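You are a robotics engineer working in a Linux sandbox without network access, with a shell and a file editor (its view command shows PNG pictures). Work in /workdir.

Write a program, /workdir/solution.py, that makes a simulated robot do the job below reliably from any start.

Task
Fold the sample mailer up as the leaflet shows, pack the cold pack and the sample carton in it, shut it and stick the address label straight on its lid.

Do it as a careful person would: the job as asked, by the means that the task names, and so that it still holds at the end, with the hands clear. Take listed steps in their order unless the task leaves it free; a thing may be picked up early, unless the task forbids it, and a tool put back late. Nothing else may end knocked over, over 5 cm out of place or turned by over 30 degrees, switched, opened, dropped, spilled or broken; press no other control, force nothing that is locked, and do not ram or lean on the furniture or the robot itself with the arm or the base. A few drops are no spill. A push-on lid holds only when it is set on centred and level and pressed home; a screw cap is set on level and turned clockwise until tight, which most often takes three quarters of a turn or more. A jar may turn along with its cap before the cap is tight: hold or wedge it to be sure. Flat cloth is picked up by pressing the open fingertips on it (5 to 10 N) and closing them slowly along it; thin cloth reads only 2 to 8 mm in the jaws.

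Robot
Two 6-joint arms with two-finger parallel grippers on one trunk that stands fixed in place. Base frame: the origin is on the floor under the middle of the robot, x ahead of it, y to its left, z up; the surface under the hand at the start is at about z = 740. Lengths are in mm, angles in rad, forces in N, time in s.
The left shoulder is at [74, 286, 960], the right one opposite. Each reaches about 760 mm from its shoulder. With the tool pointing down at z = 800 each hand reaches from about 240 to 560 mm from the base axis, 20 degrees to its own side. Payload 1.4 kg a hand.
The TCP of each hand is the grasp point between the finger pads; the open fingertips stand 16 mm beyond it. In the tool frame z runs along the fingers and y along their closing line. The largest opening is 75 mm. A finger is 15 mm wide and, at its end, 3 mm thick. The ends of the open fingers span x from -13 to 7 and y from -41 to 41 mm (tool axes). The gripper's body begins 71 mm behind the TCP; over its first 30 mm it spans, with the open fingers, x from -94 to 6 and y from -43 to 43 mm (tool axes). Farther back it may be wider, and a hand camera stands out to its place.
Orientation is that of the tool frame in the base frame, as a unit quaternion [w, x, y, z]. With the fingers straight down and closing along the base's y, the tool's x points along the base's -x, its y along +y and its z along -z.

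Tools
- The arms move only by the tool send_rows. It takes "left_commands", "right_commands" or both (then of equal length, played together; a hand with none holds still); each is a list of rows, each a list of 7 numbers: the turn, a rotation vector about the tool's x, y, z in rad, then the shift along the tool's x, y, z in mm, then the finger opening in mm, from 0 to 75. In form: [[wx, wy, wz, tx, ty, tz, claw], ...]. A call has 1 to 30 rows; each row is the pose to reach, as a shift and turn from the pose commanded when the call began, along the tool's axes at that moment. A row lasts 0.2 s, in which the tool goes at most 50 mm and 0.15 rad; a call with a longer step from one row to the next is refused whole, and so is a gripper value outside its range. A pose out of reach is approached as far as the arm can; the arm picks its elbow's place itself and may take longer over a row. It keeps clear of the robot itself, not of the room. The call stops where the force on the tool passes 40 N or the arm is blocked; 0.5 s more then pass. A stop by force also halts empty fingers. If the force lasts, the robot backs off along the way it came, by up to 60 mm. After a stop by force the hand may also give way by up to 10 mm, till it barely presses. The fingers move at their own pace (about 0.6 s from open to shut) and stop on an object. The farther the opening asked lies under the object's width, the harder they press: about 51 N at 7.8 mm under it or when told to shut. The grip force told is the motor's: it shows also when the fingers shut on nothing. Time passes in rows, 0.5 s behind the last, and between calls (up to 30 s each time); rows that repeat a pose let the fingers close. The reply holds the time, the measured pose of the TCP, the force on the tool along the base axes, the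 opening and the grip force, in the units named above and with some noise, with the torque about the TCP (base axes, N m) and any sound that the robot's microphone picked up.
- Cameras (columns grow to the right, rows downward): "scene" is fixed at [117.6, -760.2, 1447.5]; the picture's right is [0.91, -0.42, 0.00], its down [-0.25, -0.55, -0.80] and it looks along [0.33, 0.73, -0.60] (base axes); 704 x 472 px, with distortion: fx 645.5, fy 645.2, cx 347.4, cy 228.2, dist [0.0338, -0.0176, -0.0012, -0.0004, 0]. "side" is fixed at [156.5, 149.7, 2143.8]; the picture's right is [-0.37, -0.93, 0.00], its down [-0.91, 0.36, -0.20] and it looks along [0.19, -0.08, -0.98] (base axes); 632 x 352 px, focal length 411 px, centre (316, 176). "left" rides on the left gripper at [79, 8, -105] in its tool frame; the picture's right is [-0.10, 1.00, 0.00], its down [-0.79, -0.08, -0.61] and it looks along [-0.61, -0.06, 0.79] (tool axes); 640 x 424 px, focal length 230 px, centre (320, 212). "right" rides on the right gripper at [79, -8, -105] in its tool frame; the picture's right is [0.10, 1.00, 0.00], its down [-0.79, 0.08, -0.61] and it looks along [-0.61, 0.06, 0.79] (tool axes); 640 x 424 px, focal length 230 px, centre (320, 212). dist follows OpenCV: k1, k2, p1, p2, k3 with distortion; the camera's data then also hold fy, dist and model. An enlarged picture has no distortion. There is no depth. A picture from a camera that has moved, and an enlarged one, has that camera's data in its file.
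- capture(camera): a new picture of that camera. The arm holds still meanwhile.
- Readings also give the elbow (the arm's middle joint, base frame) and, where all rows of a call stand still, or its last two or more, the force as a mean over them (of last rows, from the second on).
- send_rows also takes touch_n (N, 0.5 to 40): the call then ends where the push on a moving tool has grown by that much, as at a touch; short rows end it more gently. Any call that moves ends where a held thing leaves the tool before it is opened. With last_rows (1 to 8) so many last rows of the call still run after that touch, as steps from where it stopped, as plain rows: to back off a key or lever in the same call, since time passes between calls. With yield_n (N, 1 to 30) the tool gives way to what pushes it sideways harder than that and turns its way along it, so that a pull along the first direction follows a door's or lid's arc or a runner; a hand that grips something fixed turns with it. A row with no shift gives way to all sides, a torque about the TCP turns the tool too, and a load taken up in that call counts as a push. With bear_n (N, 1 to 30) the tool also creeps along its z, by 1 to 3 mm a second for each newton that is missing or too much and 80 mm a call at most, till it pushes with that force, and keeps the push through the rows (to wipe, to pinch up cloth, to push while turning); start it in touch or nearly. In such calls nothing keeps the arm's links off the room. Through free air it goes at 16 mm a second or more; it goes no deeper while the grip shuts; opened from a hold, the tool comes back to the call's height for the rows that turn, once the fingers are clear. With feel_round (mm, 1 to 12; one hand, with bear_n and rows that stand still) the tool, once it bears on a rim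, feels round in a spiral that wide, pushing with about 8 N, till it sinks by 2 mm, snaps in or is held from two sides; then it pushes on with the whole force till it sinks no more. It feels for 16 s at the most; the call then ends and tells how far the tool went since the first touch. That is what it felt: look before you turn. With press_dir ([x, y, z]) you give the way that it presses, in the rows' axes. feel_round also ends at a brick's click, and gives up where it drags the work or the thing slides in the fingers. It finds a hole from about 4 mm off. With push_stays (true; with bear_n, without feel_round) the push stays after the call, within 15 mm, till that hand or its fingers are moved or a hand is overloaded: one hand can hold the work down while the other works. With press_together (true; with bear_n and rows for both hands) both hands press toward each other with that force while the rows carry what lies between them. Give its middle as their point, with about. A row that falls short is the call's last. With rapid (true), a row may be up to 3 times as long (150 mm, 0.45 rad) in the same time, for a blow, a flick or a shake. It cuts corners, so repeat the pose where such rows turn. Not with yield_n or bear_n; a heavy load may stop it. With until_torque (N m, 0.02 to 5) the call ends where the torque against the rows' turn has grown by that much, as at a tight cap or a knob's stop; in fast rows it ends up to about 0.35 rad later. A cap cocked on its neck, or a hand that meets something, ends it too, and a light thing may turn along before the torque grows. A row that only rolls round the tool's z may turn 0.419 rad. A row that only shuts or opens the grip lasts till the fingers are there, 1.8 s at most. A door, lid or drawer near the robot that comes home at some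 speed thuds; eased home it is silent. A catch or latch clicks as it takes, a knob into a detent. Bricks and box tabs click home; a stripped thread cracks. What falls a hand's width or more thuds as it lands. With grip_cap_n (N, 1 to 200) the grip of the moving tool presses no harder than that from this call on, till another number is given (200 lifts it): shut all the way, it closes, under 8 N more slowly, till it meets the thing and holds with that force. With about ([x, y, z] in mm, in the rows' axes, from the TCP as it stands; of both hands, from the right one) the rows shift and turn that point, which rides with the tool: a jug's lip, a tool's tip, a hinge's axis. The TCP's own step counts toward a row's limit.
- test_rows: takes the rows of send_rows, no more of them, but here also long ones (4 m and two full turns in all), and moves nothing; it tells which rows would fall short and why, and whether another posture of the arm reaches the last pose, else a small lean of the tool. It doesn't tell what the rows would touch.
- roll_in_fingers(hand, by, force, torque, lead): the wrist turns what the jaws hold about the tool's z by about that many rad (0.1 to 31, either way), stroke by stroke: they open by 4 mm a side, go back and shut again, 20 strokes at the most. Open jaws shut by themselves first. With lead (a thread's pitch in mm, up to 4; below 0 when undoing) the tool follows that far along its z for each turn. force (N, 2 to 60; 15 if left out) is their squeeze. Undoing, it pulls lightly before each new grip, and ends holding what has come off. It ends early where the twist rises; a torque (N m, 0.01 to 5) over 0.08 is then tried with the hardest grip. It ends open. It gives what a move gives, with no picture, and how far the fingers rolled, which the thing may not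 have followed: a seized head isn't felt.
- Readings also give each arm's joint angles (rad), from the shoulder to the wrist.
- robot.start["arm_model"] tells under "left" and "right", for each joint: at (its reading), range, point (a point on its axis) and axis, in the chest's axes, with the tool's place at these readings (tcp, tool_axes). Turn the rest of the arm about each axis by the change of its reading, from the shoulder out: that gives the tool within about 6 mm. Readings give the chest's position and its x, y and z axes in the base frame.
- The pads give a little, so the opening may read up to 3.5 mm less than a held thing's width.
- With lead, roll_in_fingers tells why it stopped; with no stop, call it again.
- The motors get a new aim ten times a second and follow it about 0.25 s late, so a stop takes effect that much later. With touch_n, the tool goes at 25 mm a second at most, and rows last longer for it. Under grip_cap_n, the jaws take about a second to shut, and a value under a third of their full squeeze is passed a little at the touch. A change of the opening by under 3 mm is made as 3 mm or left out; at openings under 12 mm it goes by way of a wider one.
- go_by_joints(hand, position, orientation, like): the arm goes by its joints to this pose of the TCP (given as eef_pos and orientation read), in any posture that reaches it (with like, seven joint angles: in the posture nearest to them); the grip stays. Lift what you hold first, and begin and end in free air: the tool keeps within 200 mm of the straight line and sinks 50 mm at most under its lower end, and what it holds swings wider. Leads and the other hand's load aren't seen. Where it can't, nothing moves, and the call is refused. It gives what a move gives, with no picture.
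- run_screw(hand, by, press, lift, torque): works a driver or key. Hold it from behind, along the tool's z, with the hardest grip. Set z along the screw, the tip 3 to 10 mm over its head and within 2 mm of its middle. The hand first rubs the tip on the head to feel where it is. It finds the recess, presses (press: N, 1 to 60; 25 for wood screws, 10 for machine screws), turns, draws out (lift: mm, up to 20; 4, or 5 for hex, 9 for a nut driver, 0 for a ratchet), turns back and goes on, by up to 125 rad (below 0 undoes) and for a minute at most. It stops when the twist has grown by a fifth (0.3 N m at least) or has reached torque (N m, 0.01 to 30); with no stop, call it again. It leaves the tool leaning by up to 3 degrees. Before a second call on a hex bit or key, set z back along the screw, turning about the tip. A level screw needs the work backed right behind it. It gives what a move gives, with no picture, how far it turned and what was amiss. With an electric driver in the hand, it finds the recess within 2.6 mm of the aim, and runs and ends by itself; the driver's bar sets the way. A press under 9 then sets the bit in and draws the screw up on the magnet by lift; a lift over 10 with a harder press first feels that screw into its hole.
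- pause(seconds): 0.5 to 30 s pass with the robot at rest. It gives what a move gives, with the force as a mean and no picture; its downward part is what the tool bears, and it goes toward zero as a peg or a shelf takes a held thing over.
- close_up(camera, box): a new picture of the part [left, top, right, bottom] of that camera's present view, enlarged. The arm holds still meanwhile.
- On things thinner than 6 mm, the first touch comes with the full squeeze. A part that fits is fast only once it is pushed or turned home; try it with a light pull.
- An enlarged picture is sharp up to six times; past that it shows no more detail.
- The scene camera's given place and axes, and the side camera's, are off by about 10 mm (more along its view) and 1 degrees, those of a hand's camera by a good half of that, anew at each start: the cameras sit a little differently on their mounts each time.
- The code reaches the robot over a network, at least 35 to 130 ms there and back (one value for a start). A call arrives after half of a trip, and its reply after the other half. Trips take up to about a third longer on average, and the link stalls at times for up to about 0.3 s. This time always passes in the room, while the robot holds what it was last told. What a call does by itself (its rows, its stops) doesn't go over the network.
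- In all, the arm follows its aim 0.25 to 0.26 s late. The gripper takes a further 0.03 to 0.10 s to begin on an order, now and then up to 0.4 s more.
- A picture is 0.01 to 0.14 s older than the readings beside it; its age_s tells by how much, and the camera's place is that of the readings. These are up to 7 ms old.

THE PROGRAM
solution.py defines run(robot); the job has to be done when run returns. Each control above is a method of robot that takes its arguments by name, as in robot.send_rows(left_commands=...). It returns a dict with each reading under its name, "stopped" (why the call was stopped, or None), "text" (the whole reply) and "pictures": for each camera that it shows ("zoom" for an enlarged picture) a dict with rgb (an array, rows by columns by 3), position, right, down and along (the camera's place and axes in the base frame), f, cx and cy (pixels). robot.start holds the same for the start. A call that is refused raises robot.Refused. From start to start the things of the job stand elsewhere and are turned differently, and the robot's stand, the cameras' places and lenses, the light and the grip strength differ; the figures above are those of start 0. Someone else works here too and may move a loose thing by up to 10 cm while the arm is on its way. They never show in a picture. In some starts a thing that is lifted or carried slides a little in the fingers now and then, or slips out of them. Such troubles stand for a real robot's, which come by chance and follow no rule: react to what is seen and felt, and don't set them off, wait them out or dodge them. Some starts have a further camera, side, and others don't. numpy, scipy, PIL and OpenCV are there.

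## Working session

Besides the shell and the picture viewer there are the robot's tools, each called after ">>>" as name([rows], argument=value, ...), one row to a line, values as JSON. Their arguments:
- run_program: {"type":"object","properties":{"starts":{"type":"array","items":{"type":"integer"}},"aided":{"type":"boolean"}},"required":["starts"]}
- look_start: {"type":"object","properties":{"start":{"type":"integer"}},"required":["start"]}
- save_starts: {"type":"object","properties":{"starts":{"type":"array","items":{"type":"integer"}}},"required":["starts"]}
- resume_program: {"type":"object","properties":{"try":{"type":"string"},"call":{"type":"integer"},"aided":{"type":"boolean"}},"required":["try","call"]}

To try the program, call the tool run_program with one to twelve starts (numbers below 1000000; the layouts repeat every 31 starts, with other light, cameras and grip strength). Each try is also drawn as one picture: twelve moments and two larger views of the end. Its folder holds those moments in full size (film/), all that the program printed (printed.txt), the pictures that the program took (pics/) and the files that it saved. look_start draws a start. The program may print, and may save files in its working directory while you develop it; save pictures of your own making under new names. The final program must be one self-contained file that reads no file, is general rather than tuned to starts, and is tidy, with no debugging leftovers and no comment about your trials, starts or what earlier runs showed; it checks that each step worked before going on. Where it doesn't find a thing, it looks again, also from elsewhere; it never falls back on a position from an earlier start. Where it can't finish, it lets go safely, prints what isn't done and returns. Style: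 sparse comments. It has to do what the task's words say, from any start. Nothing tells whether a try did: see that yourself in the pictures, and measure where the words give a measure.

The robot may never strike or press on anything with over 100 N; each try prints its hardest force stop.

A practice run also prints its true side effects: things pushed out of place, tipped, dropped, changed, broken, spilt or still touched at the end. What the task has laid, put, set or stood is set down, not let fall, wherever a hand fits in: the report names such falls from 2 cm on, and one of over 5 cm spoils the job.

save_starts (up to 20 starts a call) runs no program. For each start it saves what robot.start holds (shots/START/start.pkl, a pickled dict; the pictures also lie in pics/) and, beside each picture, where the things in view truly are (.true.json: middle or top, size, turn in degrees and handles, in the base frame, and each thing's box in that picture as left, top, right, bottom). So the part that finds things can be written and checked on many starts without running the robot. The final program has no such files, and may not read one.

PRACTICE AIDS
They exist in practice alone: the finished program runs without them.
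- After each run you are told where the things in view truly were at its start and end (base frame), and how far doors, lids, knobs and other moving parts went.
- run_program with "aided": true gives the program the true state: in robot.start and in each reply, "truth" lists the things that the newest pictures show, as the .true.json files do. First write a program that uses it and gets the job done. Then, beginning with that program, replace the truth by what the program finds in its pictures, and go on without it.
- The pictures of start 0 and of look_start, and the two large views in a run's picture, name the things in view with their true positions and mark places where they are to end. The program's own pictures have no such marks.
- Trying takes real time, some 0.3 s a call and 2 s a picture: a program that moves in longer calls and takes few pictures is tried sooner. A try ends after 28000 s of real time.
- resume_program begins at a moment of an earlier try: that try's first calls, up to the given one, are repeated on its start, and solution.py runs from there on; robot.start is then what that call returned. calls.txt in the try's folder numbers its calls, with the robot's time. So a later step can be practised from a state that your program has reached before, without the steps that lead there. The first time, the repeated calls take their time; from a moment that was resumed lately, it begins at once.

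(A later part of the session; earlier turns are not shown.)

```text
truly, at the start (base frame, mm): sample mailer middle [465.0, 16.0, 741.0], turned 121.0 degrees; cold pack middle [509.0, 386.0, 749.0], turned -133.0 degrees; sample mailer inside top [461.0, 14.0, 743.0], turned 121.0 degrees; sample carton middle [341.0, 332.0, 749.0], turned -120.0 degrees; address label middle [486.0, -392.0, 816.0], turned -127.0 degrees; sample mailer lid middle [311.0, -77.0, 741.0], turned to -0.0 degrees (shut 90.0, open 0.0); sample mailer tuck flap middle [238.0, -121.0, 741.0], turned to -0.0 degrees (shut 90.0, open 0.0); sample mailer right lid wing middle [259.0, 9.0, 741.0], turned to 0.0 degrees (shut 90.0, open 0.0); sample mailer right inner wall middle [366.0, 178.0, 741.0], turned to 0.0 degrees (shut 90.0, open 0.0); sample mailer back wall middle [387.0, -31.0, 741.0], turned to -0.0 degrees (shut 90.0, open 0.0); sample mailer right wall top middle [384.0, 149.0, 741.0], turned to 0.0 degrees (shut 90.0, open 0.0); sample mailer right back ear middle [331.0, 65.0, 741.0], turned to 0.0 degrees (shut 90.0, open 0.0); sample mailer left lid wing middle [363.0, -163.0, 741.0], turned to 0.0 degrees (shut 90.0, open 0.0); sample mailer right outer wall middle [402.0, 119.0, 741.0], turned to -0.0 degrees (shut 90.0, open 0.0); sample mailer left back ear middle [446.0, -125.0, 741.0], turned to 0.0 degrees (shut 90.0, open 0.0); sample mailer right front ear middle [483.0, 158.0, 741.0], turned to -0.0 degrees (shut 90.0, open 0.0)
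truly, at the end (base frame, mm): sample mailer middle [379.0, 66.0, 741.0], turned -79.0 degrees; cold pack middle [378.0, 31.0, 752.0], turned -169.0 degrees; sample mailer inside top [383.0, 67.0, 743.0], turned -79.0 degrees; sample carton middle [381.0, 97.0, 752.0], turned -169.0 degrees; address label middle [486.0, -392.0, 816.0], turned -127.0 degrees; label feeder middle [534.0, -429.0, 777.0], turned -127.0 degrees; sample mailer left wall top middle [362.0, 150.0, 805.0], turned to 89.6 degrees (shut 90.0, open 0.0); sample mailer left front ear middle [329.0, 143.0, 773.0], turned to 89.5 degrees (shut 90.0, open 0.0); sample mailer left outer wall middle [362.0, 153.0, 773.0], turned to 89.6 degrees (shut 90.0, open 0.0); sample mailer left inner wall middle [363.0, 146.0, 774.0], turned to 89.8 degrees (shut 90.0, open 0.0); sample mailer left lid wing middle [363.0, 136.0, 789.0], turned to 103.1 degrees (shut 90.0, open 0.0); sample mailer left back ear middle [394.0, 156.0, 771.0], turned to 89.5 degrees (shut 90.0, open 0.0)
truly, parts that move: sample mailer lid turns from 90 (shut) to 0 (open) degrees: -0 at the start, -0.7 to 82.6 on the way, 82.5 at the end; sample mailer tuck flap turns from 90 (shut) to 0 (open) degrees: -0 at the start, -0 to 134.1 on the way, 95.7 at the end; sample mailer right lid wing turns from 90 (shut) to 0 (open) degrees: 0 at the start, -2.5 to 148.8 on the way, 104.5 at the end; sample mailer right inner wall turns from 90 (shut) to 0 (open) degrees: 0 at the start, 0 to 109.6 on the way, 91.1 at the end; sample mailer back wall turns from 90 (shut) to 0 (open) degrees: -0 at the start, -3.1 to 150.5 on the way, 90.8 at the end; sample mailer right wall top turns from 90 (shut) to 0 (open) degrees: 0 at the start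, -0.3 to 99.2 on the way, 71 at the end; sample mailer right back ear turns from 90 (shut) to 0 (open) degrees: 0 at the start, -38.4 to 172 on the way, 89.5 at the end; sample mailer left lid wing turns from 90 (shut) to 0 (open) degrees: 0 at the start, 0 to 172 on the way, 103.1 at the end
[456] stub seat left 1 
[466] failed roll_side_left gaps 59.5 2.3 FW89 BW86 LFE90 LBE90 LO50 LT56 LI60 RFE93 RBE95
[505] stop in roll_side<roll_sides stopped in row 6 (right hand): the held thing left the tool; the commanded pose is now the measured one
[508] stub seat right 4 
[591] stub lay 36.0
[724] failed shut_lid gaps 59.9 60.1 FW90 BW90 LID82 TK89 LFE90 LBE90 LO90 LT90 LI90 LW101 RFE90 RBE90 RO90 RT90 RI90 RW87
[741] failed shut_lid gaps 60.2 60.1 FW90 BW90 LID82 TK89 LFE90 LBE90 LO90 LT90 LI90 LW101 RFE90 RBE90 RO90 RT90 RI90 RW87
[756] failed shut_lid gaps 59.6 60.1 FW90 BW90 LID82 TK89 LFE90 LBE90 LO90 LT90 LI90 LW101 RFE90 RBE90 RO90 RT90 RI90 RW87
[773] failed shut_lid gaps 60.2 60.1 FW90 BW90 LID82 TK89 LFE90 LBE90 LO90 LT90 LI90 LW101 RFE90 RBE90 RO90 RT90 RI90 RW87
[790] failed shut_lid gaps 59.9 60.1 FW90 BW90 LID82 TK89 LFE90 LBE90 LO90 LT90 LI90 LW101 RFE90 RBE90 RO90 RT90 RI90 RW87
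ENDED in 8 shutting the lid: Trouble('the lid does not shut') calls 794 pics 268 2051s

start 14: the program ran to its end; ended at 1321 s after 738 calls; force stops 0; side effects: none; picture: runs/110_start14/film.png
truly, at the start (base frame, mm): sample mailer middle [431.0, -21.0, 741.0], turned -107.0 degrees; cold pack middle [435.0, 339.0, 749.0], turned -26.0 degrees; sample mailer inside top [435.0, -22.0, 743.0], turned -107.0 degrees; sample carton middle [310.0, 442.0, 749.0], turned 87.0 degrees; address label middle [482.0, -318.0, 816.0], turned -96.0 degrees; sample mailer right front ear middle [313.0, -100.0, 741.0], turned to -0.0 degrees (shut 90.0, open 0.0); sample mailer right outer wall middle [395.0, -135.0, 741.0], turned to -0.0 degrees (shut 90.0, open 0.0); sample mailer left front ear middle [379.0, 112.0, 741.0], turned to -0.0 degrees (shut 90.0, open 0.0); sample mailer right wall top middle [384.0, -169.0, 741.0], turned to 0.0 degrees (shut 90.0, open 0.0); sample mailer right inner wall middle [374.0, -201.0, 741.0], turned to 0.0 degrees (shut 90.0, open 0.0); sample mailer front wall middle [345.0, 6.0, 741.0], turned to 0.0 degrees (shut 90.0, open 0.0); sample mailer left inner wall middle [488.0, 159.0, 741.0], turned to 0.0 degrees (shut 90.0, open 0.0); sample mailer left wall top middle [478.0, 127.0, 741.0], turned to 0.0 degrees (shut 90.0, open 0.0); sample mailer left outer wall middle [467.0, 93.0, 741.0], turned to -0.0 degrees (shut 90.0, open 0.0); sample mailer right back ear middle [483.0, -154.0, 741.0], turned to 0.0 degrees (shut 90.0, open 0.0); sample mailer back wall middle [518.0, -48.0, 741.0], turned to -0.0 degrees (shut 90.0, open 0.0)
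truly, at the end (base frame, mm): sample mailer middle [388.0, 107.0, 741.0], turned -79.0 degrees; cold pack middle [387.0, 72.0, 752.0], turned 11.0 degrees; sample mailer inside top [392.0, 108.0, 743.0], turned -79.0 degrees; sample carton middle [388.0, 137.0, 752.0], turned 10.0 degrees; address label middle [482.0, -318.0, 816.0], turned -96.0 degrees; sample mailer left wall top middle [372.0, 191.0, 805.0], turned to 89.3 degrees (shut 90.0, open 0.0); sample mailer left front ear middle [339.0, 184.0, 772.0], turned to 89.5 degrees (shut 90.0, open 0.0); sample mailer left outer wall middle [372.0, 194.0, 773.0], turned to 89.6 degrees (shut 90.0, open 0.0); sample mailer left inner wall middle [373.0, 187.0, 774.0], turned to 90.0 degrees (shut 90.0, open 0.0); sample mailer left lid wing middle [374.0, 177.0, 789.0], turned to 103.1 degrees (shut 90.0, open 0.0); sample mailer left back ear middle [405.0, 197.0, 772.0], turned to 89.5 degrees (shut 90.0, open 0.0); label feeder middle [543.0, -325.0, 777.0], turned -96.0 degrees; sample mailer tuck flap middle [333.0, 97.0, 790.0], turned to 94.4 degrees (shut 90.0, open 0.0); sample mailer lid middle [390.0, 107.0, 811.0], turned to 83.8 degrees (shut 90.0, open 0.0); sample mailer front wall middle [329.0, 96.0, 773.0], turned to 88.3 degrees (shut 90.0, open 0.0)
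truly, parts that move: sample mailer right front ear turns from 90 (shut) to 0 (open) degrees: -0 at the start, -0 to 172 on the way, 89.6 at the end; sample mailer right outer wall turns from 90 (shut) to 0 (open) degrees: -0 at the start, -0 to 90.5 on the way, 88.7 at the end; sample mailer left front ear turns from 90 (shut) to 0 (open) degrees: -0 at the start, -0 to 172 on the way, 89.5 at the end; sample mailer right wall top turns from 90 (shut) to 0 (open) degrees: 0 at the start, -0.3 to 99.3 on the way, 70.5 at the end; sample mailer right inner wall turns from 90 (shut) to 0 (open) degrees: 0 at the start, 0 to 109.9 on the way, 92.2 at the end; sample mailer front wall turns from 90 (shut) to 0 (open) degrees: 0 at the start, 0 to 90.7 on the way, 88.3 at the end; sample mailer left inner wall turns from 90 (shut) to 0 (open) degrees: 0 at the start, 0 to 111.7 on the way, 90 at the end; sample mailer left wall top turns from 90 (shut) to 0 (open) degrees: 0 at the start, 0 to 97.7 on the way, 89.3 at the end
[249] stop in take_front<raise_walls stopped in row 4 (left hand): the held thing left the tool; the commanded pose is now the measured one
[384] stop in roll_side<roll_sides stopped in row 6 (left hand): the held thing left the tool; the commanded pose is now the measured one
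[387] stub seat left 1 
[398] failed roll_side_left gaps 60.5 2.2 FW92 BW87 LFE90 LBE90 LO51 LT54 LI64 RFE94 RBE88
[438] stop in roll_side<roll_sides stopped in row 6 (right hand): the held thing left the tool; the commanded pose is now the measured one
[441] stub seat right 4 
[528] stub lay 36.0
[666] failed shut_lid gaps 60.2 60.2 FW90 BW90 LID82 TK89 LFE90 LBE90 LO90 LT90 LI90 LW102 RFE90 RBE90 RO90 RT90 RI90 RW86
[683] failed shut_lid gaps 60.2 60.2 FW90 BW90 LID82 TK89 LFE90 LBE90 LO90 LT90 LI90 LW102 RFE90 RBE90 RO90 RT90 RI90 RW86
[700] failed shut_lid gaps 59.8 60.2 FW90 BW90 LID82 TK89 LFE90 LBE90 LO90 LT90 LI90 LW102 RFE90 RBE90 RO90 RT90 RI90 RW86
[717] failed shut_lid gaps 59.8 60.2 FW90 BW90 LID82 TK89 LFE90 LBE90 LO90 LT90 LI90 LW102 RFE90 RBE90 RO90 RT90 RI90 RW86
[734] failed shut_lid gaps 60.2 60.2 FW90 BW90 LID82 TK89 LFE90 LBE90 LO90 LT90 LI90 LW102 RFE90 RBE90 RO90 RT90 RI90 RW86
ENDED in 8 shutting the lid: Trouble('the lid does not shut') calls 738 pics 260 1902s

start 15: the program ran to its end; ended at 1459 s after 817 calls; force stops 0; side effects: none; picture: runs/110_start15/film.png
truly, at the start (base frame, mm): sample mailer middle [431.0, 145.0, 741.0], turned 57.0 degrees; cold pack middle [545.0, 401.0, 749.0], turned -125.0 degrees; sample mailer inside top [427.0, 147.0, 743.0], turned 57.0 degrees; sample carton middle [315.0, 576.0, 749.0], turned 92.0 degrees; address label middle [417.0, -281.0, 816.0], turned -84.0 degrees; sample mailer left inner wall middle [329.0, -14.0, 741.0], turned to 0.0 degrees (shut 90.0, open 0.0); sample mailer left wall top middle [347.0, 15.0, 741.0], turned to 0.0 degrees (shut 90.0, open 0.0); sample mailer left back ear middle [296.0, 99.0, 741.0], turned to 0.0 degrees (shut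 90.0, open 0.0); sample mailer left outer wall middle [366.0, 44.0, 741.0], turned to -0.0 degrees (shut 90.0, open 0.0); sample mailer lid middle [280.0, 242.0, 741.0], turned to -0.0 degrees (shut 90.0, open 0.0); sample mailer left lid wing middle [225.0, 158.0, 741.0], turned to 0.0 degrees (shut 90.0, open 0.0); sample mailer tuck flap middle [208.0, 288.0, 741.0], turned to -0.0 degrees (shut 90.0, open 0.0); sample mailer right lid wing middle [333.0, 327.0, 741.0], turned to 0.0 degrees (shut 90.0, open 0.0); sample mailer back wall middle [355.0, 194.0, 741.0], turned to -0.0 degrees (shut 90.0, open 0.0); sample mailer left front ear middle [446.0, 3.0, 741.0], turned to -0.0 degrees (shut 90.0, open 0.0); sample mailer right back ear middle [416.0, 287.0, 741.0], turned to 0.0 degrees (shut 90.0, open 0.0)
truly, at the end (base frame, mm): sample mailer middle [392.0, 123.0, 741.0], turned -79.0 degrees; cold pack middle [403.0, 90.0, 752.0], turned -169.0 degrees; sample mailer inside top [396.0, 124.0, 743.0], turned -79.0 degrees; sample carton middle [376.0, 155.0, 752.0], turned 11.0 degrees; address label middle [417.0, -281.0, 816.0], turned -84.0 degrees; sample mailer left wall top middle [375.0, 206.0, 805.0], turned to 88.9 degrees (shut 90.0, open 0.0); sample mailer left front ear middle [343.0, 200.0, 772.0], turned to 89.5 degrees (shut 90.0, open 0.0); sample mailer left outer wall middle [375.0, 210.0, 773.0], turned to 89.6 degrees (shut 90.0, open 0.0); sample mailer left inner wall middle [376.0, 203.0, 774.0], turned to 90.5 degrees (shut 90.0, open 0.0); sample mailer left lid wing middle [377.0, 193.0, 789.0], turned to 103.2 degrees (shut 90.0, open 0.0); sample mailer left back ear middle [408.0, 213.0, 772.0], turned to 89.5 degrees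 (shut 90.0, open 0.0); label feeder middle [478.0, -274.0, 777.0], turned -84.0 degrees; sample mailer tuck flap middle [338.0, 112.0, 791.0], turned to 95.1 degrees (shut 90.0, open 0.0); sample mailer lid middle [394.0, 123.0, 812.0], turned to 83.4 degrees (shut 90.0, open 0.0); sample mailer front wall middle [334.0, 111.0, 773.0], turned to 89.6 degrees (shut 90.0, open 0.0); sample mailer back wall middle [450.0, 134.0, 773.0], turned to 89.4 degrees (shut 90.0, open 0.0)
truly, parts that move: sample mailer left inner wall turns from 90 (shut) to 0 (open) degrees: 0 at the start, 0 to 111.9 on the way, 90.5 at the end; sample mailer left wall top turns from 90 (shut) to 0 (open) degrees: 0 at the start, 0 to 98.8 on the way, 88.9 at the end; sample mailer left back ear turns from 90 (shut) to 0 (open) degrees: 0 at the start, -29.6 to 172 on the way, 89.5 at the end; sample mailer left outer wall turns from 90 (shut) to 0 (open) degrees: -0 at the start, -8.3 to 90.6 on the way, 89.6 at the end; sample mailer lid turns from 90 (shut) to 0 (open) degrees: -0 at the start, -3.1 to 84 on the way, 83.4 at the end; sample mailer left lid wing turns from 90 (shut) to 0 (open) degrees: 0 at the start, 0 to 172 on the way, 103.2 at the end; sample mailer tuck flap turns from 90 (shut) to 0 (open) degrees: -0 at the start, -0 to 133.6 on the way, 95.1 at the end; sample mailer right lid wing turns from 90 (shut) to 0 (open) degrees: 0 at the start, 0 to 153.8 on the way, 88.8 at the end
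[429] stub seat left 1 
[440] failed roll_side_left gaps 60.5 2.4 FW88 BW87 LID-2 LFE90 LBE90 LO50 LT88 LI30 RFE94 RBE94
[480] stop in roll_side<roll_sides stopped in row 6 (right hand): the held thing left the tool; the commanded pose is now the measured one
[483] stub seat right 4 
[494] failed roll_side_right gaps 8.5 60.5 FW90 BW87 LID-2 LFE90 LBE90 LO90 LT90 LI90 RFE90 RBE90 RO50 RT92 RI24
[570] stop in bring_over<pack stopped in row 7 (left hand): the held thing left the tool; the commanded pose is now the measured one
[639] stub lay -30.0
[745] failed shut_lid gaps 59.8 59.5 FW90 BW90 LID82 TK89 LFE90 LBE90 LO90 LT90 LI90 LW102 RFE90 RBE90 RO90 RT90 RI90 RW79
[762] failed shut_lid gaps 59.8 59.5 FW90 BW90 LID82 TK89 LFE90 LBE90 LO90 LT90 LI90 LW102 RFE90 RBE90 RO90 RT90 RI90 RW79
[779] failed shut_lid gaps 60.5 59.5 FW90 BW90 LID82 TK89 LFE90 LBE90 LO90 LT90 LI90 LW102 RFE90 RBE90 RO90 RT90 RI90 RW79
[796] failed shut_lid gaps 59.8 59.5 FW90 BW90 LID82 TK89 LFE90 LBE90 LO90 LT90 LI90 LW102 RFE90 RBE90 RO90 RT90 RI90 RW79
[813] failed shut_lid gaps 60.5 59.5 FW90 BW90 LID82 TK89 LFE90 LBE90 LO90 LT90 LI90 LW102 RFE90 RBE90 RO90 RT90 RI90 RW79
ENDED in 8 shutting the lid: Trouble('the lid does not shut') calls 817 pics 280 2046s

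start 16: the program ran to its end; ended at 1401 s after 762 calls; force stops 1, the hardest at 40 N; side effects: none; picture: runs/110_start16/film.png
truly, at the start (base frame, mm): sample mailer middle [441.0, 112.0, 741.0], turned -89.0 degrees; cold pack middle [543.0, 429.0, 749.0], turned 109.0 degrees; sample mailer inside top [445.0, 112.0, 743.0], turned -89.0 degrees; sample carton middle [361.0, 412.0, 749.0], turned 177.0 degrees; address label middle [485.0, -301.0, 816.0], turned -54.0 degrees; sample mailer right front ear middle [355.0, -1.0, 741.0], turned to -0.0 degrees (shut 90.0, open 0.0); sample mailer left front ear middle [349.0, 221.0, 741.0], turned to -0.0 degrees (shut 90.0, open 0.0); sample mailer left inner wall middle [437.0, 301.0, 741.0], turned to 0.0 degrees (shut 90.0, open 0.0); sample mailer left wall top middle [437.0, 267.0, 741.0], turned to 0.0 degrees (shut 90.0, open 0.0); sample mailer left outer wall middle [438.0, 232.0, 741.0], turned to -0.0 degrees (shut 90.0, open 0.0); sample mailer front wall middle [351.0, 110.0, 741.0], turned to 0.0 degrees (shut 90.0, open 0.0); sample mailer right wall top middle [445.0, -43.0, 741.0], turned to 0.0 degrees (shut 90.0, open 0.0); sample mailer right outer wall middle [444.0, -8.0, 741.0], turned to -0.0 degrees (shut 90.0, open 0.0); sample mailer right inner wall middle [446.0, -77.0, 741.0], turned to 0.0 degrees (shut 90.0, open 0.0); sample mailer left back ear middle [528.0, 225.0, 741.0], turned to 0.0 degrees (shut 90.0, open 0.0); sample mailer right back ear middle [533.0, 3.0, 741.0], turned to 0.0 degrees (shut 90.0, open 0.0)
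truly, at the end (base frame, mm): sample mailer middle [391.0, 132.0, 741.0], turned -79.0 degrees; cold pack middle [390.0, 97.0, 752.0], turned -169.0 degrees; sample mailer inside top [395.0, 132.0, 743.0], turned -79.0 degrees; sample carton middle [393.0, 163.0, 752.0], turned -170.0 degrees; address label middle [485.0, -301.0, 816.0], turned -54.0 degrees; sample mailer left wall top middle [375.0, 215.0, 805.0], turned to 88.9 degrees (shut 90.0, open 0.0); sample mailer left front ear middle [343.0, 209.0, 772.0], turned to 89.5 degrees (shut 90.0, open 0.0); sample mailer left outer wall middle [375.0, 219.0, 773.0], turned to 89.6 degrees (shut 90.0, open 0.0); sample mailer left inner wall middle [376.0, 212.0, 774.0], turned to 90.5 degrees (shut 90.0, open 0.0); sample mailer left lid wing middle [377.0, 202.0, 789.0], turned to 103.2 degrees (shut 90.0, open 0.0); sample mailer left back ear middle [408.0, 221.0, 772.0], turned to 89.5 degrees (shut 90.0, open 0.0); sample mailer tuck flap middle [337.0, 121.0, 790.0], turned to 94.8 degrees (shut 90.0, open 0.0); sample mailer lid middle [394.0, 132.0, 811.0], turned to 83.9 degrees (shut 90.0, open 0.0); label feeder middle [534.0, -265.0, 777.0], turned -54.0 degrees; sample mailer front wall middle [333.0, 121.0, 773.0], turned to 89.8 degrees (shut 90.0, open 0.0); sample mailer back wall middle [449.0, 142.0, 773.0], turned to 89.4 degrees (shut 90.0, open 0.0)
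truly, parts that move: sample mailer right front ear turns from 90 (shut) to 0 (open) degrees: -0 at the start, -0 to 172 on the way, 89.5 at the end; sample mailer left front ear turns from 90 (shut) to 0 (open) degrees: -0 at the start, -0 to 172 on the way, 89.5 at the end; sample mailer left inner wall turns from 90 (shut) to 0 (open) degrees: 0 at the start, 0 to 111.9 on the way, 90.5 at the end; sample mailer left wall top turns from 90 (shut) to 0 (open) degrees: 0 at the start, 0 to 98.6 on the way, 88.9 at the end; sample mailer left outer wall turns from 90 (shut) to 0 (open) degrees: -0 at the start, -6.3 to 90.6 on the way, 89.6 at the end; sample mailer front wall turns from 90 (shut) to 0 (open) degrees: 0 at the start, 0 to 90.7 on the way, 89.8 at the end; sample mailer right wall top turns from 90 (shut) to 0 (open) degrees: 0 at the start, -0.3 to 99.6 on the way, 93.7 at the end; sample mailer right outer wall turns from 90 (shut) to 0 (open) degrees: -0 at the start, -0.3 to 90.5 on the way, 89.6 at the end
[413] stub seat left 1 
[423] failed roll_side_left gaps 60.5 2.0 FW91 BW86 LFE90 LBE90 LO51 LT20 LI101 RFE95 RBE90
[465] stub seat right 4 
[475] failed roll_side_right gaps 8.6 60.5 FW90 BW88 LFE90 LBE90 LO90 LT90 LI90 RFE90 RBE90 RO51 RT55 RI63
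[497] stop in roll_sides<run stopped in row 5 (left hand): the force on the tool passed its limit at 40 N (the readings are from after the 
[554] stub lay 36.0
[690] failed shut_lid gaps 60.1 60.1 FW90 BW90 LID82 TK89 LFE90 LBE90 LO90 LT90 LI90 LW103 RFE90 RBE90 RO90 RT90 RI90 RW86
[707] failed shut_lid gaps 59.7 60.1 FW90 BW90 LID82 TK89 LFE90 LBE90 LO90 LT90 LI90 LW103 RFE90 RBE90 RO90 RT90 RI90 RW86
[724] failed shut_lid gaps 60.1 60.1 FW90 BW90 LID82 TK89 LFE90 LBE90 LO90 LT90 LI90 LW103 RFE90 RBE90 RO90 RT90 RI90 RW86
[741] failed shut_lid gaps 60.1 60.1 FW90 BW90 LID82 TK89 LFE90 LBE90 LO90 LT90 LI90 LW103 RFE90 RBE90 RO90 RT90 RI90 RW86
[758] failed shut_lid gaps 60.1 60.1 FW90 BW90 LID82 TK89 LFE90 LBE90 LO90 LT90 LI90 LW103 RFE90 RBE90 RO90 RT90 RI90 RW86
ENDED in 8 shutting the lid: Trouble('the lid does not shut') calls 762 pics 265 1974s

start 18: the program ran to its end; ended at 1088 s after 543 calls; force stops 0; side effects: none; picture: runs/110_start18/film.png
truly, at the start (base frame, mm): sample mailer middle [376.0, 134.0, 741.0], turned -76.0 degrees; cold pack middle [595.0, 405.0, 749.0], turned 60.0 degrees; sample mailer inside top [380.0, 134.0, 743.0], turned -76.0 degrees; sample carton middle [470.0, 385.0, 749.0], turned 141.0 degrees; address label middle [495.0, -149.0, 816.0], turned -103.0 degrees; sample mailer left wall top middle [340.0, 284.0, 741.0], turned to 0.0 degrees (shut 90.0, open 0.0); sample mailer left inner wall middle [332.0, 317.0, 741.0], turned to 0.0 degrees (shut 90.0, open 0.0); sample mailer right front ear middle [316.0, 4.0, 741.0], turned to -0.0 degrees (shut 90.0, open 0.0); sample mailer left outer wall middle [348.0, 250.0, 741.0], turned to -0.0 degrees (shut 90.0, open 0.0); sample mailer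 left back ear middle [437.0, 263.0, 741.0], turned to 0.0 degrees (shut 90.0, open 0.0); sample mailer front wall middle [289.0, 112.0, 741.0], turned to 0.0 degrees (shut 90.0, open 0.0); sample mailer left front ear middle [264.0, 221.0, 741.0], turned to -0.0 degrees (shut 90.0, open 0.0); sample mailer right outer wall middle [405.0, 17.0, 741.0], turned to -0.0 degrees (shut 90.0, open 0.0); sample mailer right wall top middle [413.0, -17.0, 741.0], turned to 0.0 degrees (shut 90.0, open 0.0); sample mailer right inner wall middle [421.0, -50.0, 741.0], turned to 0.0 degrees (shut 90.0, open 0.0); sample mailer left lid wing middle [528.0, 274.0, 741.0], turned to 0.0 degrees (shut 90.0, open 0.0)
truly, at the end (base frame, mm): sample mailer middle [388.0, 169.0, 741.0], turned -89.0 degrees; cold pack middle [591.0, 497.0, 749.0], turned 69.0 degrees; sample mailer inside top [392.0, 169.0, 743.0], turned -89.0 degrees; sample carton middle [431.0, 491.0, 749.0], turned 141.0 degrees; address label middle [495.0, -149.0, 816.0], turned -103.0 degrees; sample mailer left wall top middle [387.0, 254.0, 806.0], turned to 69.4 degrees (shut 90.0, open 0.0); sample mailer left front ear middle [350.0, 254.0, 775.0], turned to 89.5 degrees (shut 90.0, open 0.0); sample mailer left lid wing middle [455.0, 270.0, 862.0], turned to 1.2 degrees (shut 90.0, open 0.0); sample mailer left outer wall middle [387.0, 258.0, 773.0], turned to 89.9 degrees (shut 90.0, open 0.0); sample mailer left inner wall middle [387.0, 250.0, 776.0], turned to 109.2 degrees (shut 90.0, open 0.0); sample mailer left back ear middle [422.0, 255.0, 774.0], turned to 89.5 degrees (shut 90.0, open 0.0); sample mailer front wall middle [325.0, 168.0, 772.0], turned to 82.8 degrees (shut 90.0, open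 0.0); sample mailer tuck flap middle [462.0, 170.0, 947.0], turned to -0.0 degrees (shut 90.0, open 0.0); sample mailer lid middle [456.0, 170.0, 862.0], turned to 0.2 degrees (shut 90.0, open 0.0); sample mailer back wall middle [450.0, 170.0, 773.0], turned to 85.6 degrees (shut 90.0, open 0.0); sample mailer right front ear middle [352.0, 83.0, 775.0], turned to 87.6 degrees (shut 90.0, open 0.0)
truly, parts that move: sample mailer left wall top turns from 90 (shut) to 0 (open) degrees: 0 at the start, 0 to 94.8 on the way, 69.4 at the end; sample mailer left inner wall turns from 90 (shut) to 0 (open) degrees: 0 at the start, 0 to 111.3 on the way, 109.2 at the end; sample mailer right front ear turns from 90 (shut) to 0 (open) degrees: -0 at the start, -0 to 172 on the way, 87.6 at the end; sample mailer left outer wall turns from 90 (shut) to 0 (open) degrees: -0 at the start, -7.1 to 90.7 on the way, 89.9 at the end; sample mailer left back ear turns from 90 (shut) to 0 (open) degrees: 0 at the start, -27.2 to 172 on the way, 89.5 at the end; sample mailer front wall turns from 90 (shut) to 0 (open) degrees: 0 at the start, 0 to 90.8 on the way, 82.8 at the end; sample mailer left front ear turns from 90 (shut) to 0 (open) degrees: -0 at the start, -0 to 172 on the way, 89.5 at the end; sample mailer right outer wall turns from 90 (shut) to 0 (open) degrees: -0 at the start, -0 to 91.3 on the way, 90 at the end
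[415] stub seat left 1 
[463] stub seat right 4 
[473] failed roll_side_right gaps 8.5 60.5 FW90 BW86 LFE90 LBE90 LO90 LT90 LI90 RFE90 RBE90 RO51 RT26 RI83
[506] failed roll_side_right gaps 8.5 60.5 FW90 BW86 LFE90 LBE90 LO90 LT90 LI90 RFE90 RBE90 RO54 RT-17 RI125
[539] failed roll_side_right gaps 8.5 60.5 FW90 BW86 LFE90 LBE90 LO90 LT90 LI90 RFE90 RBE90 RO54 RT-15 RI125
ENDED in 5 rolling the side walls in: Trouble('a side wall does not lock') calls 543 pics 178 1755s

start 19: the program ran to its end; ended at 1384 s after 753 calls; force stops 0; side effects: none; picture: runs/110_start19/film.png
truly, at the start (base frame, mm): sample mailer middle [343.0, -11.0, 741.0], turned -109.0 degrees; cold pack middle [437.0, 291.0, 749.0], turned -127.0 degrees; sample mailer inside top [347.0, -12.0, 743.0], turned -109.0 degrees; sample carton middle [303.0, 308.0, 749.0], turned 133.0 degrees; address label middle [387.0, -309.0, 816.0], turned -122.0 degrees; sample mailer left front ear middle [294.0, 123.0, 741.0], turned to -0.0 degrees (shut 90.0, open 0.0); sample mailer right front ear middle [223.0, -87.0, 741.0], turned to -0.0 degrees (shut 90.0, open 0.0); sample mailer right outer wall middle [304.0, -124.0, 741.0], turned to -0.0 degrees (shut 90.0, open 0.0); sample mailer right wall top middle [293.0, -157.0, 741.0], turned to 0.0 degrees (shut 90.0, open 0.0); sample mailer right inner wall middle [282.0, -190.0, 741.0], turned to 0.0 degrees (shut 90.0, open 0.0); sample mailer left wall top middle [393.0, 136.0, 741.0], turned to 0.0 degrees (shut 90.0, open 0.0); sample mailer left outer wall middle [381.0, 103.0, 741.0], turned to -0.0 degrees (shut 90.0, open 0.0); sample mailer left inner wall middle [404.0, 168.0, 741.0], turned to 0.0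 degrees (shut 90.0, open 0.0); sample mailer front wall middle [257.0, 18.0, 741.0], turned to 0.0 degrees (shut 90.0, open 0.0); sample mailer right back ear middle [391.0, -145.0, 741.0], turned to 0.0 degrees (shut 90.0, open 0.0); sample mailer back wall middle [429.0, -40.0, 741.0], turned to -0.0 degrees (shut 90.0, open 0.0)
truly, at the end (base frame, mm): sample mailer middle [389.0, 113.0, 741.0], turned -79.0 degrees; cold pack middle [389.0, 77.0, 752.0], turned -169.0 degrees; sample mailer inside top [393.0, 114.0, 743.0], turned -79.0 degrees; sample carton middle [392.0, 143.0, 752.0], turned -169.0 degrees; address label middle [387.0, -309.0, 816.0], turned -122.0 degrees; label feeder middle [439.0, -341.0, 777.0], turned -122.0 degrees; sample mailer left wall top middle [373.0, 197.0, 805.0], turned to 89.2 degrees (shut 90.0, open 0.0); sample mailer left front ear middle [341.0, 190.0, 772.0], turned to 89.5 degrees (shut 90.0, open 0.0); sample mailer left outer wall middle [372.0, 200.0, 773.0], turned to 89.6 degrees (shut 90.0, open 0.0); sample mailer left inner wall middle [374.0, 193.0, 774.0], turned to 90.1 degrees (shut 90.0, open 0.0); sample mailer left lid wing middle [375.0, 183.0, 789.0], turned to 103.2 degrees (shut 90.0, open 0.0); sample mailer left back ear middle [405.0, 203.0, 772.0], turned to 89.5 degrees (shut 90.0, open 0.0); sample mailer tuck flap middle [335.0, 103.0, 790.0], turned to 94.9 degrees (shut 90.0, open 0.0); sample mailer lid middle [392.0, 114.0, 811.0], turned to 83.8 degrees (shut 90.0, open 0.0); sample mailer front wall middle [332.0, 102.0, 773.0], turned to 89.9 degrees (shut 90.0, open 0.0); sample mailer back wall middle [448.0, 125.0, 773.0], turned to 89.5 degrees (shut 90.0, open 0.0)
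truly, parts that move: sample mailer left front ear turns from 90 (shut) to 0 (open) degrees: -0 at the start, -0 to 172 on the way, 89.5 at the end; sample mailer right front ear turns from 90 (shut) to 0 (open) degrees: -0 at the start, -0 to 172 on the way, 89.6 at the end; sample mailer right outer wall turns from 90 (shut) to 0 (open) degrees: -0 at the start, -0.1 to 90.5 on the way, 89.6 at the end; sample mailer right wall top turns from 90 (shut) to 0 (open) degrees: 0 at the start, -0.3 to 99.4 on the way, 90.5 at the end; sample mailer right inner wall turns from 90 (shut) to 0 (open) degrees: 0 at the start, 0 to 111.4 on the way, 88.8 at the end; sample mailer left wall top turns from 90 (shut) to 0 (open) degrees: 0 at the start, 0 to 91.5 on the way, 89.2 at the end; sample mailer left outer wall turns from 90 (shut) to 0 (open) degrees: -0 at the start, -5.9 to 90.6 on the way, 89.6 at the end; sample mailer left inner wall turns from 90 (shut) to 0 (open) degrees: 0 at the start, 0 to 111.5 on the way, 90.1 at the end
[411] stub seat left 1 
[421] failed roll_side_left gaps 60.4 2.0 FW91 BW85 LFE90 LBE90 LO51 LT48 LI65 RFE95 RBE90
[461] stub seat right 4 
[471] failed roll_side_right gaps 8.2 60.4 FW90 BW83 LFE90 LBE90 LO90 LT90 LI90 RFE90 RBE90 RO52 RT53 RI66
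[548] stub lay 36.0
[685] failed shut_lid gaps 59.4 59.7 FW90 BW90 LID82 TK89 LFE90 LBE90 LO90 LT90 LI90 LW102 RFE90 RBE90 RO90 RT90 RI90 RW86
[702] failed shut_lid gaps 60.4 59.7 FW90 BW90 LID82 TK89 LFE90 LBE90 LO90 LT90 LI90 LW102 RFE90 RBE90 RO90 RT90 RI90 RW86
[718] failed shut_lid gaps 60.1 59.7 FW90 BW90 LID82 TK89 LFE90 LBE90 LO90 LT90 LI90 LW102 RFE90 RBE90 RO90 RT90 RI90 RW86
[735] failed shut_lid gaps 59.4 59.7 FW90 BW90 LID82 TK89 LFE90 LBE90 LO90 LT90 LI90 LW102 RFE90 RBE90 RO90 RT90 RI90 RW86
[749] failed shut_lid gaps 59.7 59.7 FW90 BW90 LID82 TK89 LFE90 LBE90 LO90 LT90 LI90 LW102 RFE90 RBE90 RO90 RT90 RI90 RW86
ENDED in 8 shutting the lid: Trouble('the lid does not shut') calls 753 pics 280 2017s

start 21: the program ran to its end; ended at 1632 s after 897 calls; force stops 1, the hardest at 40 N; side effects: none; picture: runs/110_start21/film.png
truly, at the start (base frame, mm): sample mailer middle [446.0, 135.0, 741.0], turned 27.0 degrees; cold pack middle [619.0, 505.0, 749.0], turned 152.0 degrees; sample mailer inside top [444.0, 139.0, 743.0], turned 27.0 degrees; sample carton middle [576.0, 372.0, 749.0], turned -179.0 degrees; address label middle [447.0, -219.0, 816.0], turned -126.0 degrees; sample mailer left inner wall middle [277.0, 49.0, 741.0], turned to -0.0 degrees (shut 90.0, open 0.0); sample mailer left wall top middle [308.0, 65.0, 741.0], turned to -0.0 degrees (shut 90.0, open 0.0); sample mailer left front ear middle [387.0, 5.0, 741.0], turned to -0.0 degrees (shut 90.0, open 0.0); sample mailer left outer wall middle [339.0, 81.0, 741.0], turned to -0.0 degrees (shut 90.0, open 0.0); sample mailer left back ear middle [306.0, 164.0, 741.0], turned to 0.0 degrees (shut 90.0, open 0.0); sample mailer front wall middle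 [487.0, 55.0, 741.0], turned to 0.0 degrees (shut 90.0, open 0.0); sample mailer tuck flap middle [325.0, 371.0, 741.0], turned to -0.0 degrees (shut 90.0, open 0.0); sample mailer left lid wing middle [274.0, 250.0, 741.0], turned to 0.0 degrees (shut 90.0, open 0.0); sample mailer back wall middle [404.0, 216.0, 741.0], turned to -0.0 degrees (shut 90.0, open 0.0); label feeder middle [496.0, -255.0, 777.0], turned -126.0 degrees; sample mailer lid middle [364.0, 295.0, 741.0], turned to -0.0 degrees (shut 90.0, open 0.0)
truly, at the end (base frame, mm): sample mailer middle [354.0, 162.0, 741.0], turned -54.0 degrees; cold pack middle [366.0, 147.0, 752.0], turned -143.0 degrees; sample mailer inside top [357.0, 165.0, 743.0], turned -54.0 degrees; sample carton middle [327.0, 185.0, 752.0], turned -144.0 degrees; address label middle [447.0, -219.0, 816.0], turned -126.0 degrees; sample mailer left lid wing middle [338.0, 248.0, 863.0], turned to 85.2 degrees (shut 90.0, open 0.0); sample mailer left wall top middle [304.0, 231.0, 805.0], turned to 89.0 degrees (shut 90.0, open 0.0); sample mailer left back ear middle [331.0, 251.0, 772.0], turned to 89.5 degrees (shut 90.0, open 0.0); sample mailer left outer wall middle [302.0, 234.0, 773.0], turned to 89.6 degrees (shut 90.0, open 0.0); sample mailer left inner wall middle [307.0, 228.0, 774.0], turned to 90.4 degrees (shut 90.0, open 0.0); sample mailer left front ear middle [278.0, 212.0, 772.0], turned to 89.5 degrees (shut 90.0, open 0.0); sample mailer tuck flap middle [385.0, 184.0, 932.0], turned to 63.3 degrees (shut 90.0, open 0.0); sample mailer lid middle [403.0, 198.0, 862.0], turned to -1.0 degrees (shut 90.0, open 0.0); sample mailer back wall middle [402.0, 197.0, 773.0], turned to 89.6 degrees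 (shut 90.0, open 0.0); label feeder middle [496.0, -255.0, 777.0], turned -126.0 degrees; sample mailer front wall middle [306.0, 128.0, 773.0], turned to 89.7 degrees (shut 90.0, open 0.0)
truly, parts that move: sample mailer left inner wall turns from 90 (shut) to 0 (open) degrees: -0 at the start, -0 to 111.2 on the way, 90.4 at the end; sample mailer left wall top turns from 90 (shut) to 0 (open) degrees: -0 at the start, -0 to 98.7 on the way, 89 at the end; sample mailer left front ear turns from 90 (shut) to 0 (open) degrees: -0 at the start, -0 to 172 on the way, 89.5 at the end; sample mailer left outer wall turns from 90 (shut) to 0 (open) degrees: -0 at the start, -6.6 to 90.6 on the way, 89.6 at the end; sample mailer left back ear turns from 90 (shut) to 0 (open) degrees: 0 at the start, -31.3 to 172 on the way, 89.5 at the end; sample mailer front wall turns from 90 (shut) to 0 (open) degrees: 0 at the start, 0 to 91.2 on the way, 89.7 at the end; sample mailer tuck flap turns from 90 (shut) to 0 (open) degrees: -0 at the start, -0 to 133.9 on the way, 63.3 at the end; sample mailer left lid wing turns from 90 (shut) to 0 (open) degrees: 0 at the start, 0 to 172 on the way, 85.2 at the end
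[352] stop in take_front<raise_walls stopped in row 5 (left hand): the held thing left the tool; the commanded pose is now the measured one
[486] stub seat left 4 
[496] failed roll_side_left gaps 60.5 2.1 FW91 BW88 LFE90 LBE90 LO51 LT8 LI112 RFE93 RBE90
[537] stub seat right 1 
[564] stop in roll_sides<run stopped in row 5 (left hand): the force on the tool passed its limit at 40 N (the readings are from after the 
[719] stub lay -30.0
[777] failed fold_flaps gaps 59.5 59.5 FW90 BW90 TK73 LFE90 LBE90 LO90 LT90 LI90 LW101 RFE90 RBE90 RO90 RT90 RI90 RW71
[857] failed shut_lid gaps 59.8 59.8 FW90 BW90 TK64 LFE90 LBE90 LO90 LT90 LI90 LW83 RFE90 RBE90 RO90 RT90 RI90 RW88
[870] miss take_front_right something is in the right hand's way
[882] miss take_front_right something is in the right hand's way
[894] miss take_front_right something is in the right hand's way
ENDED in 8 shutting the lid: Trouble('the front wall could not be gripped') calls 897 pics 326 2304s
```

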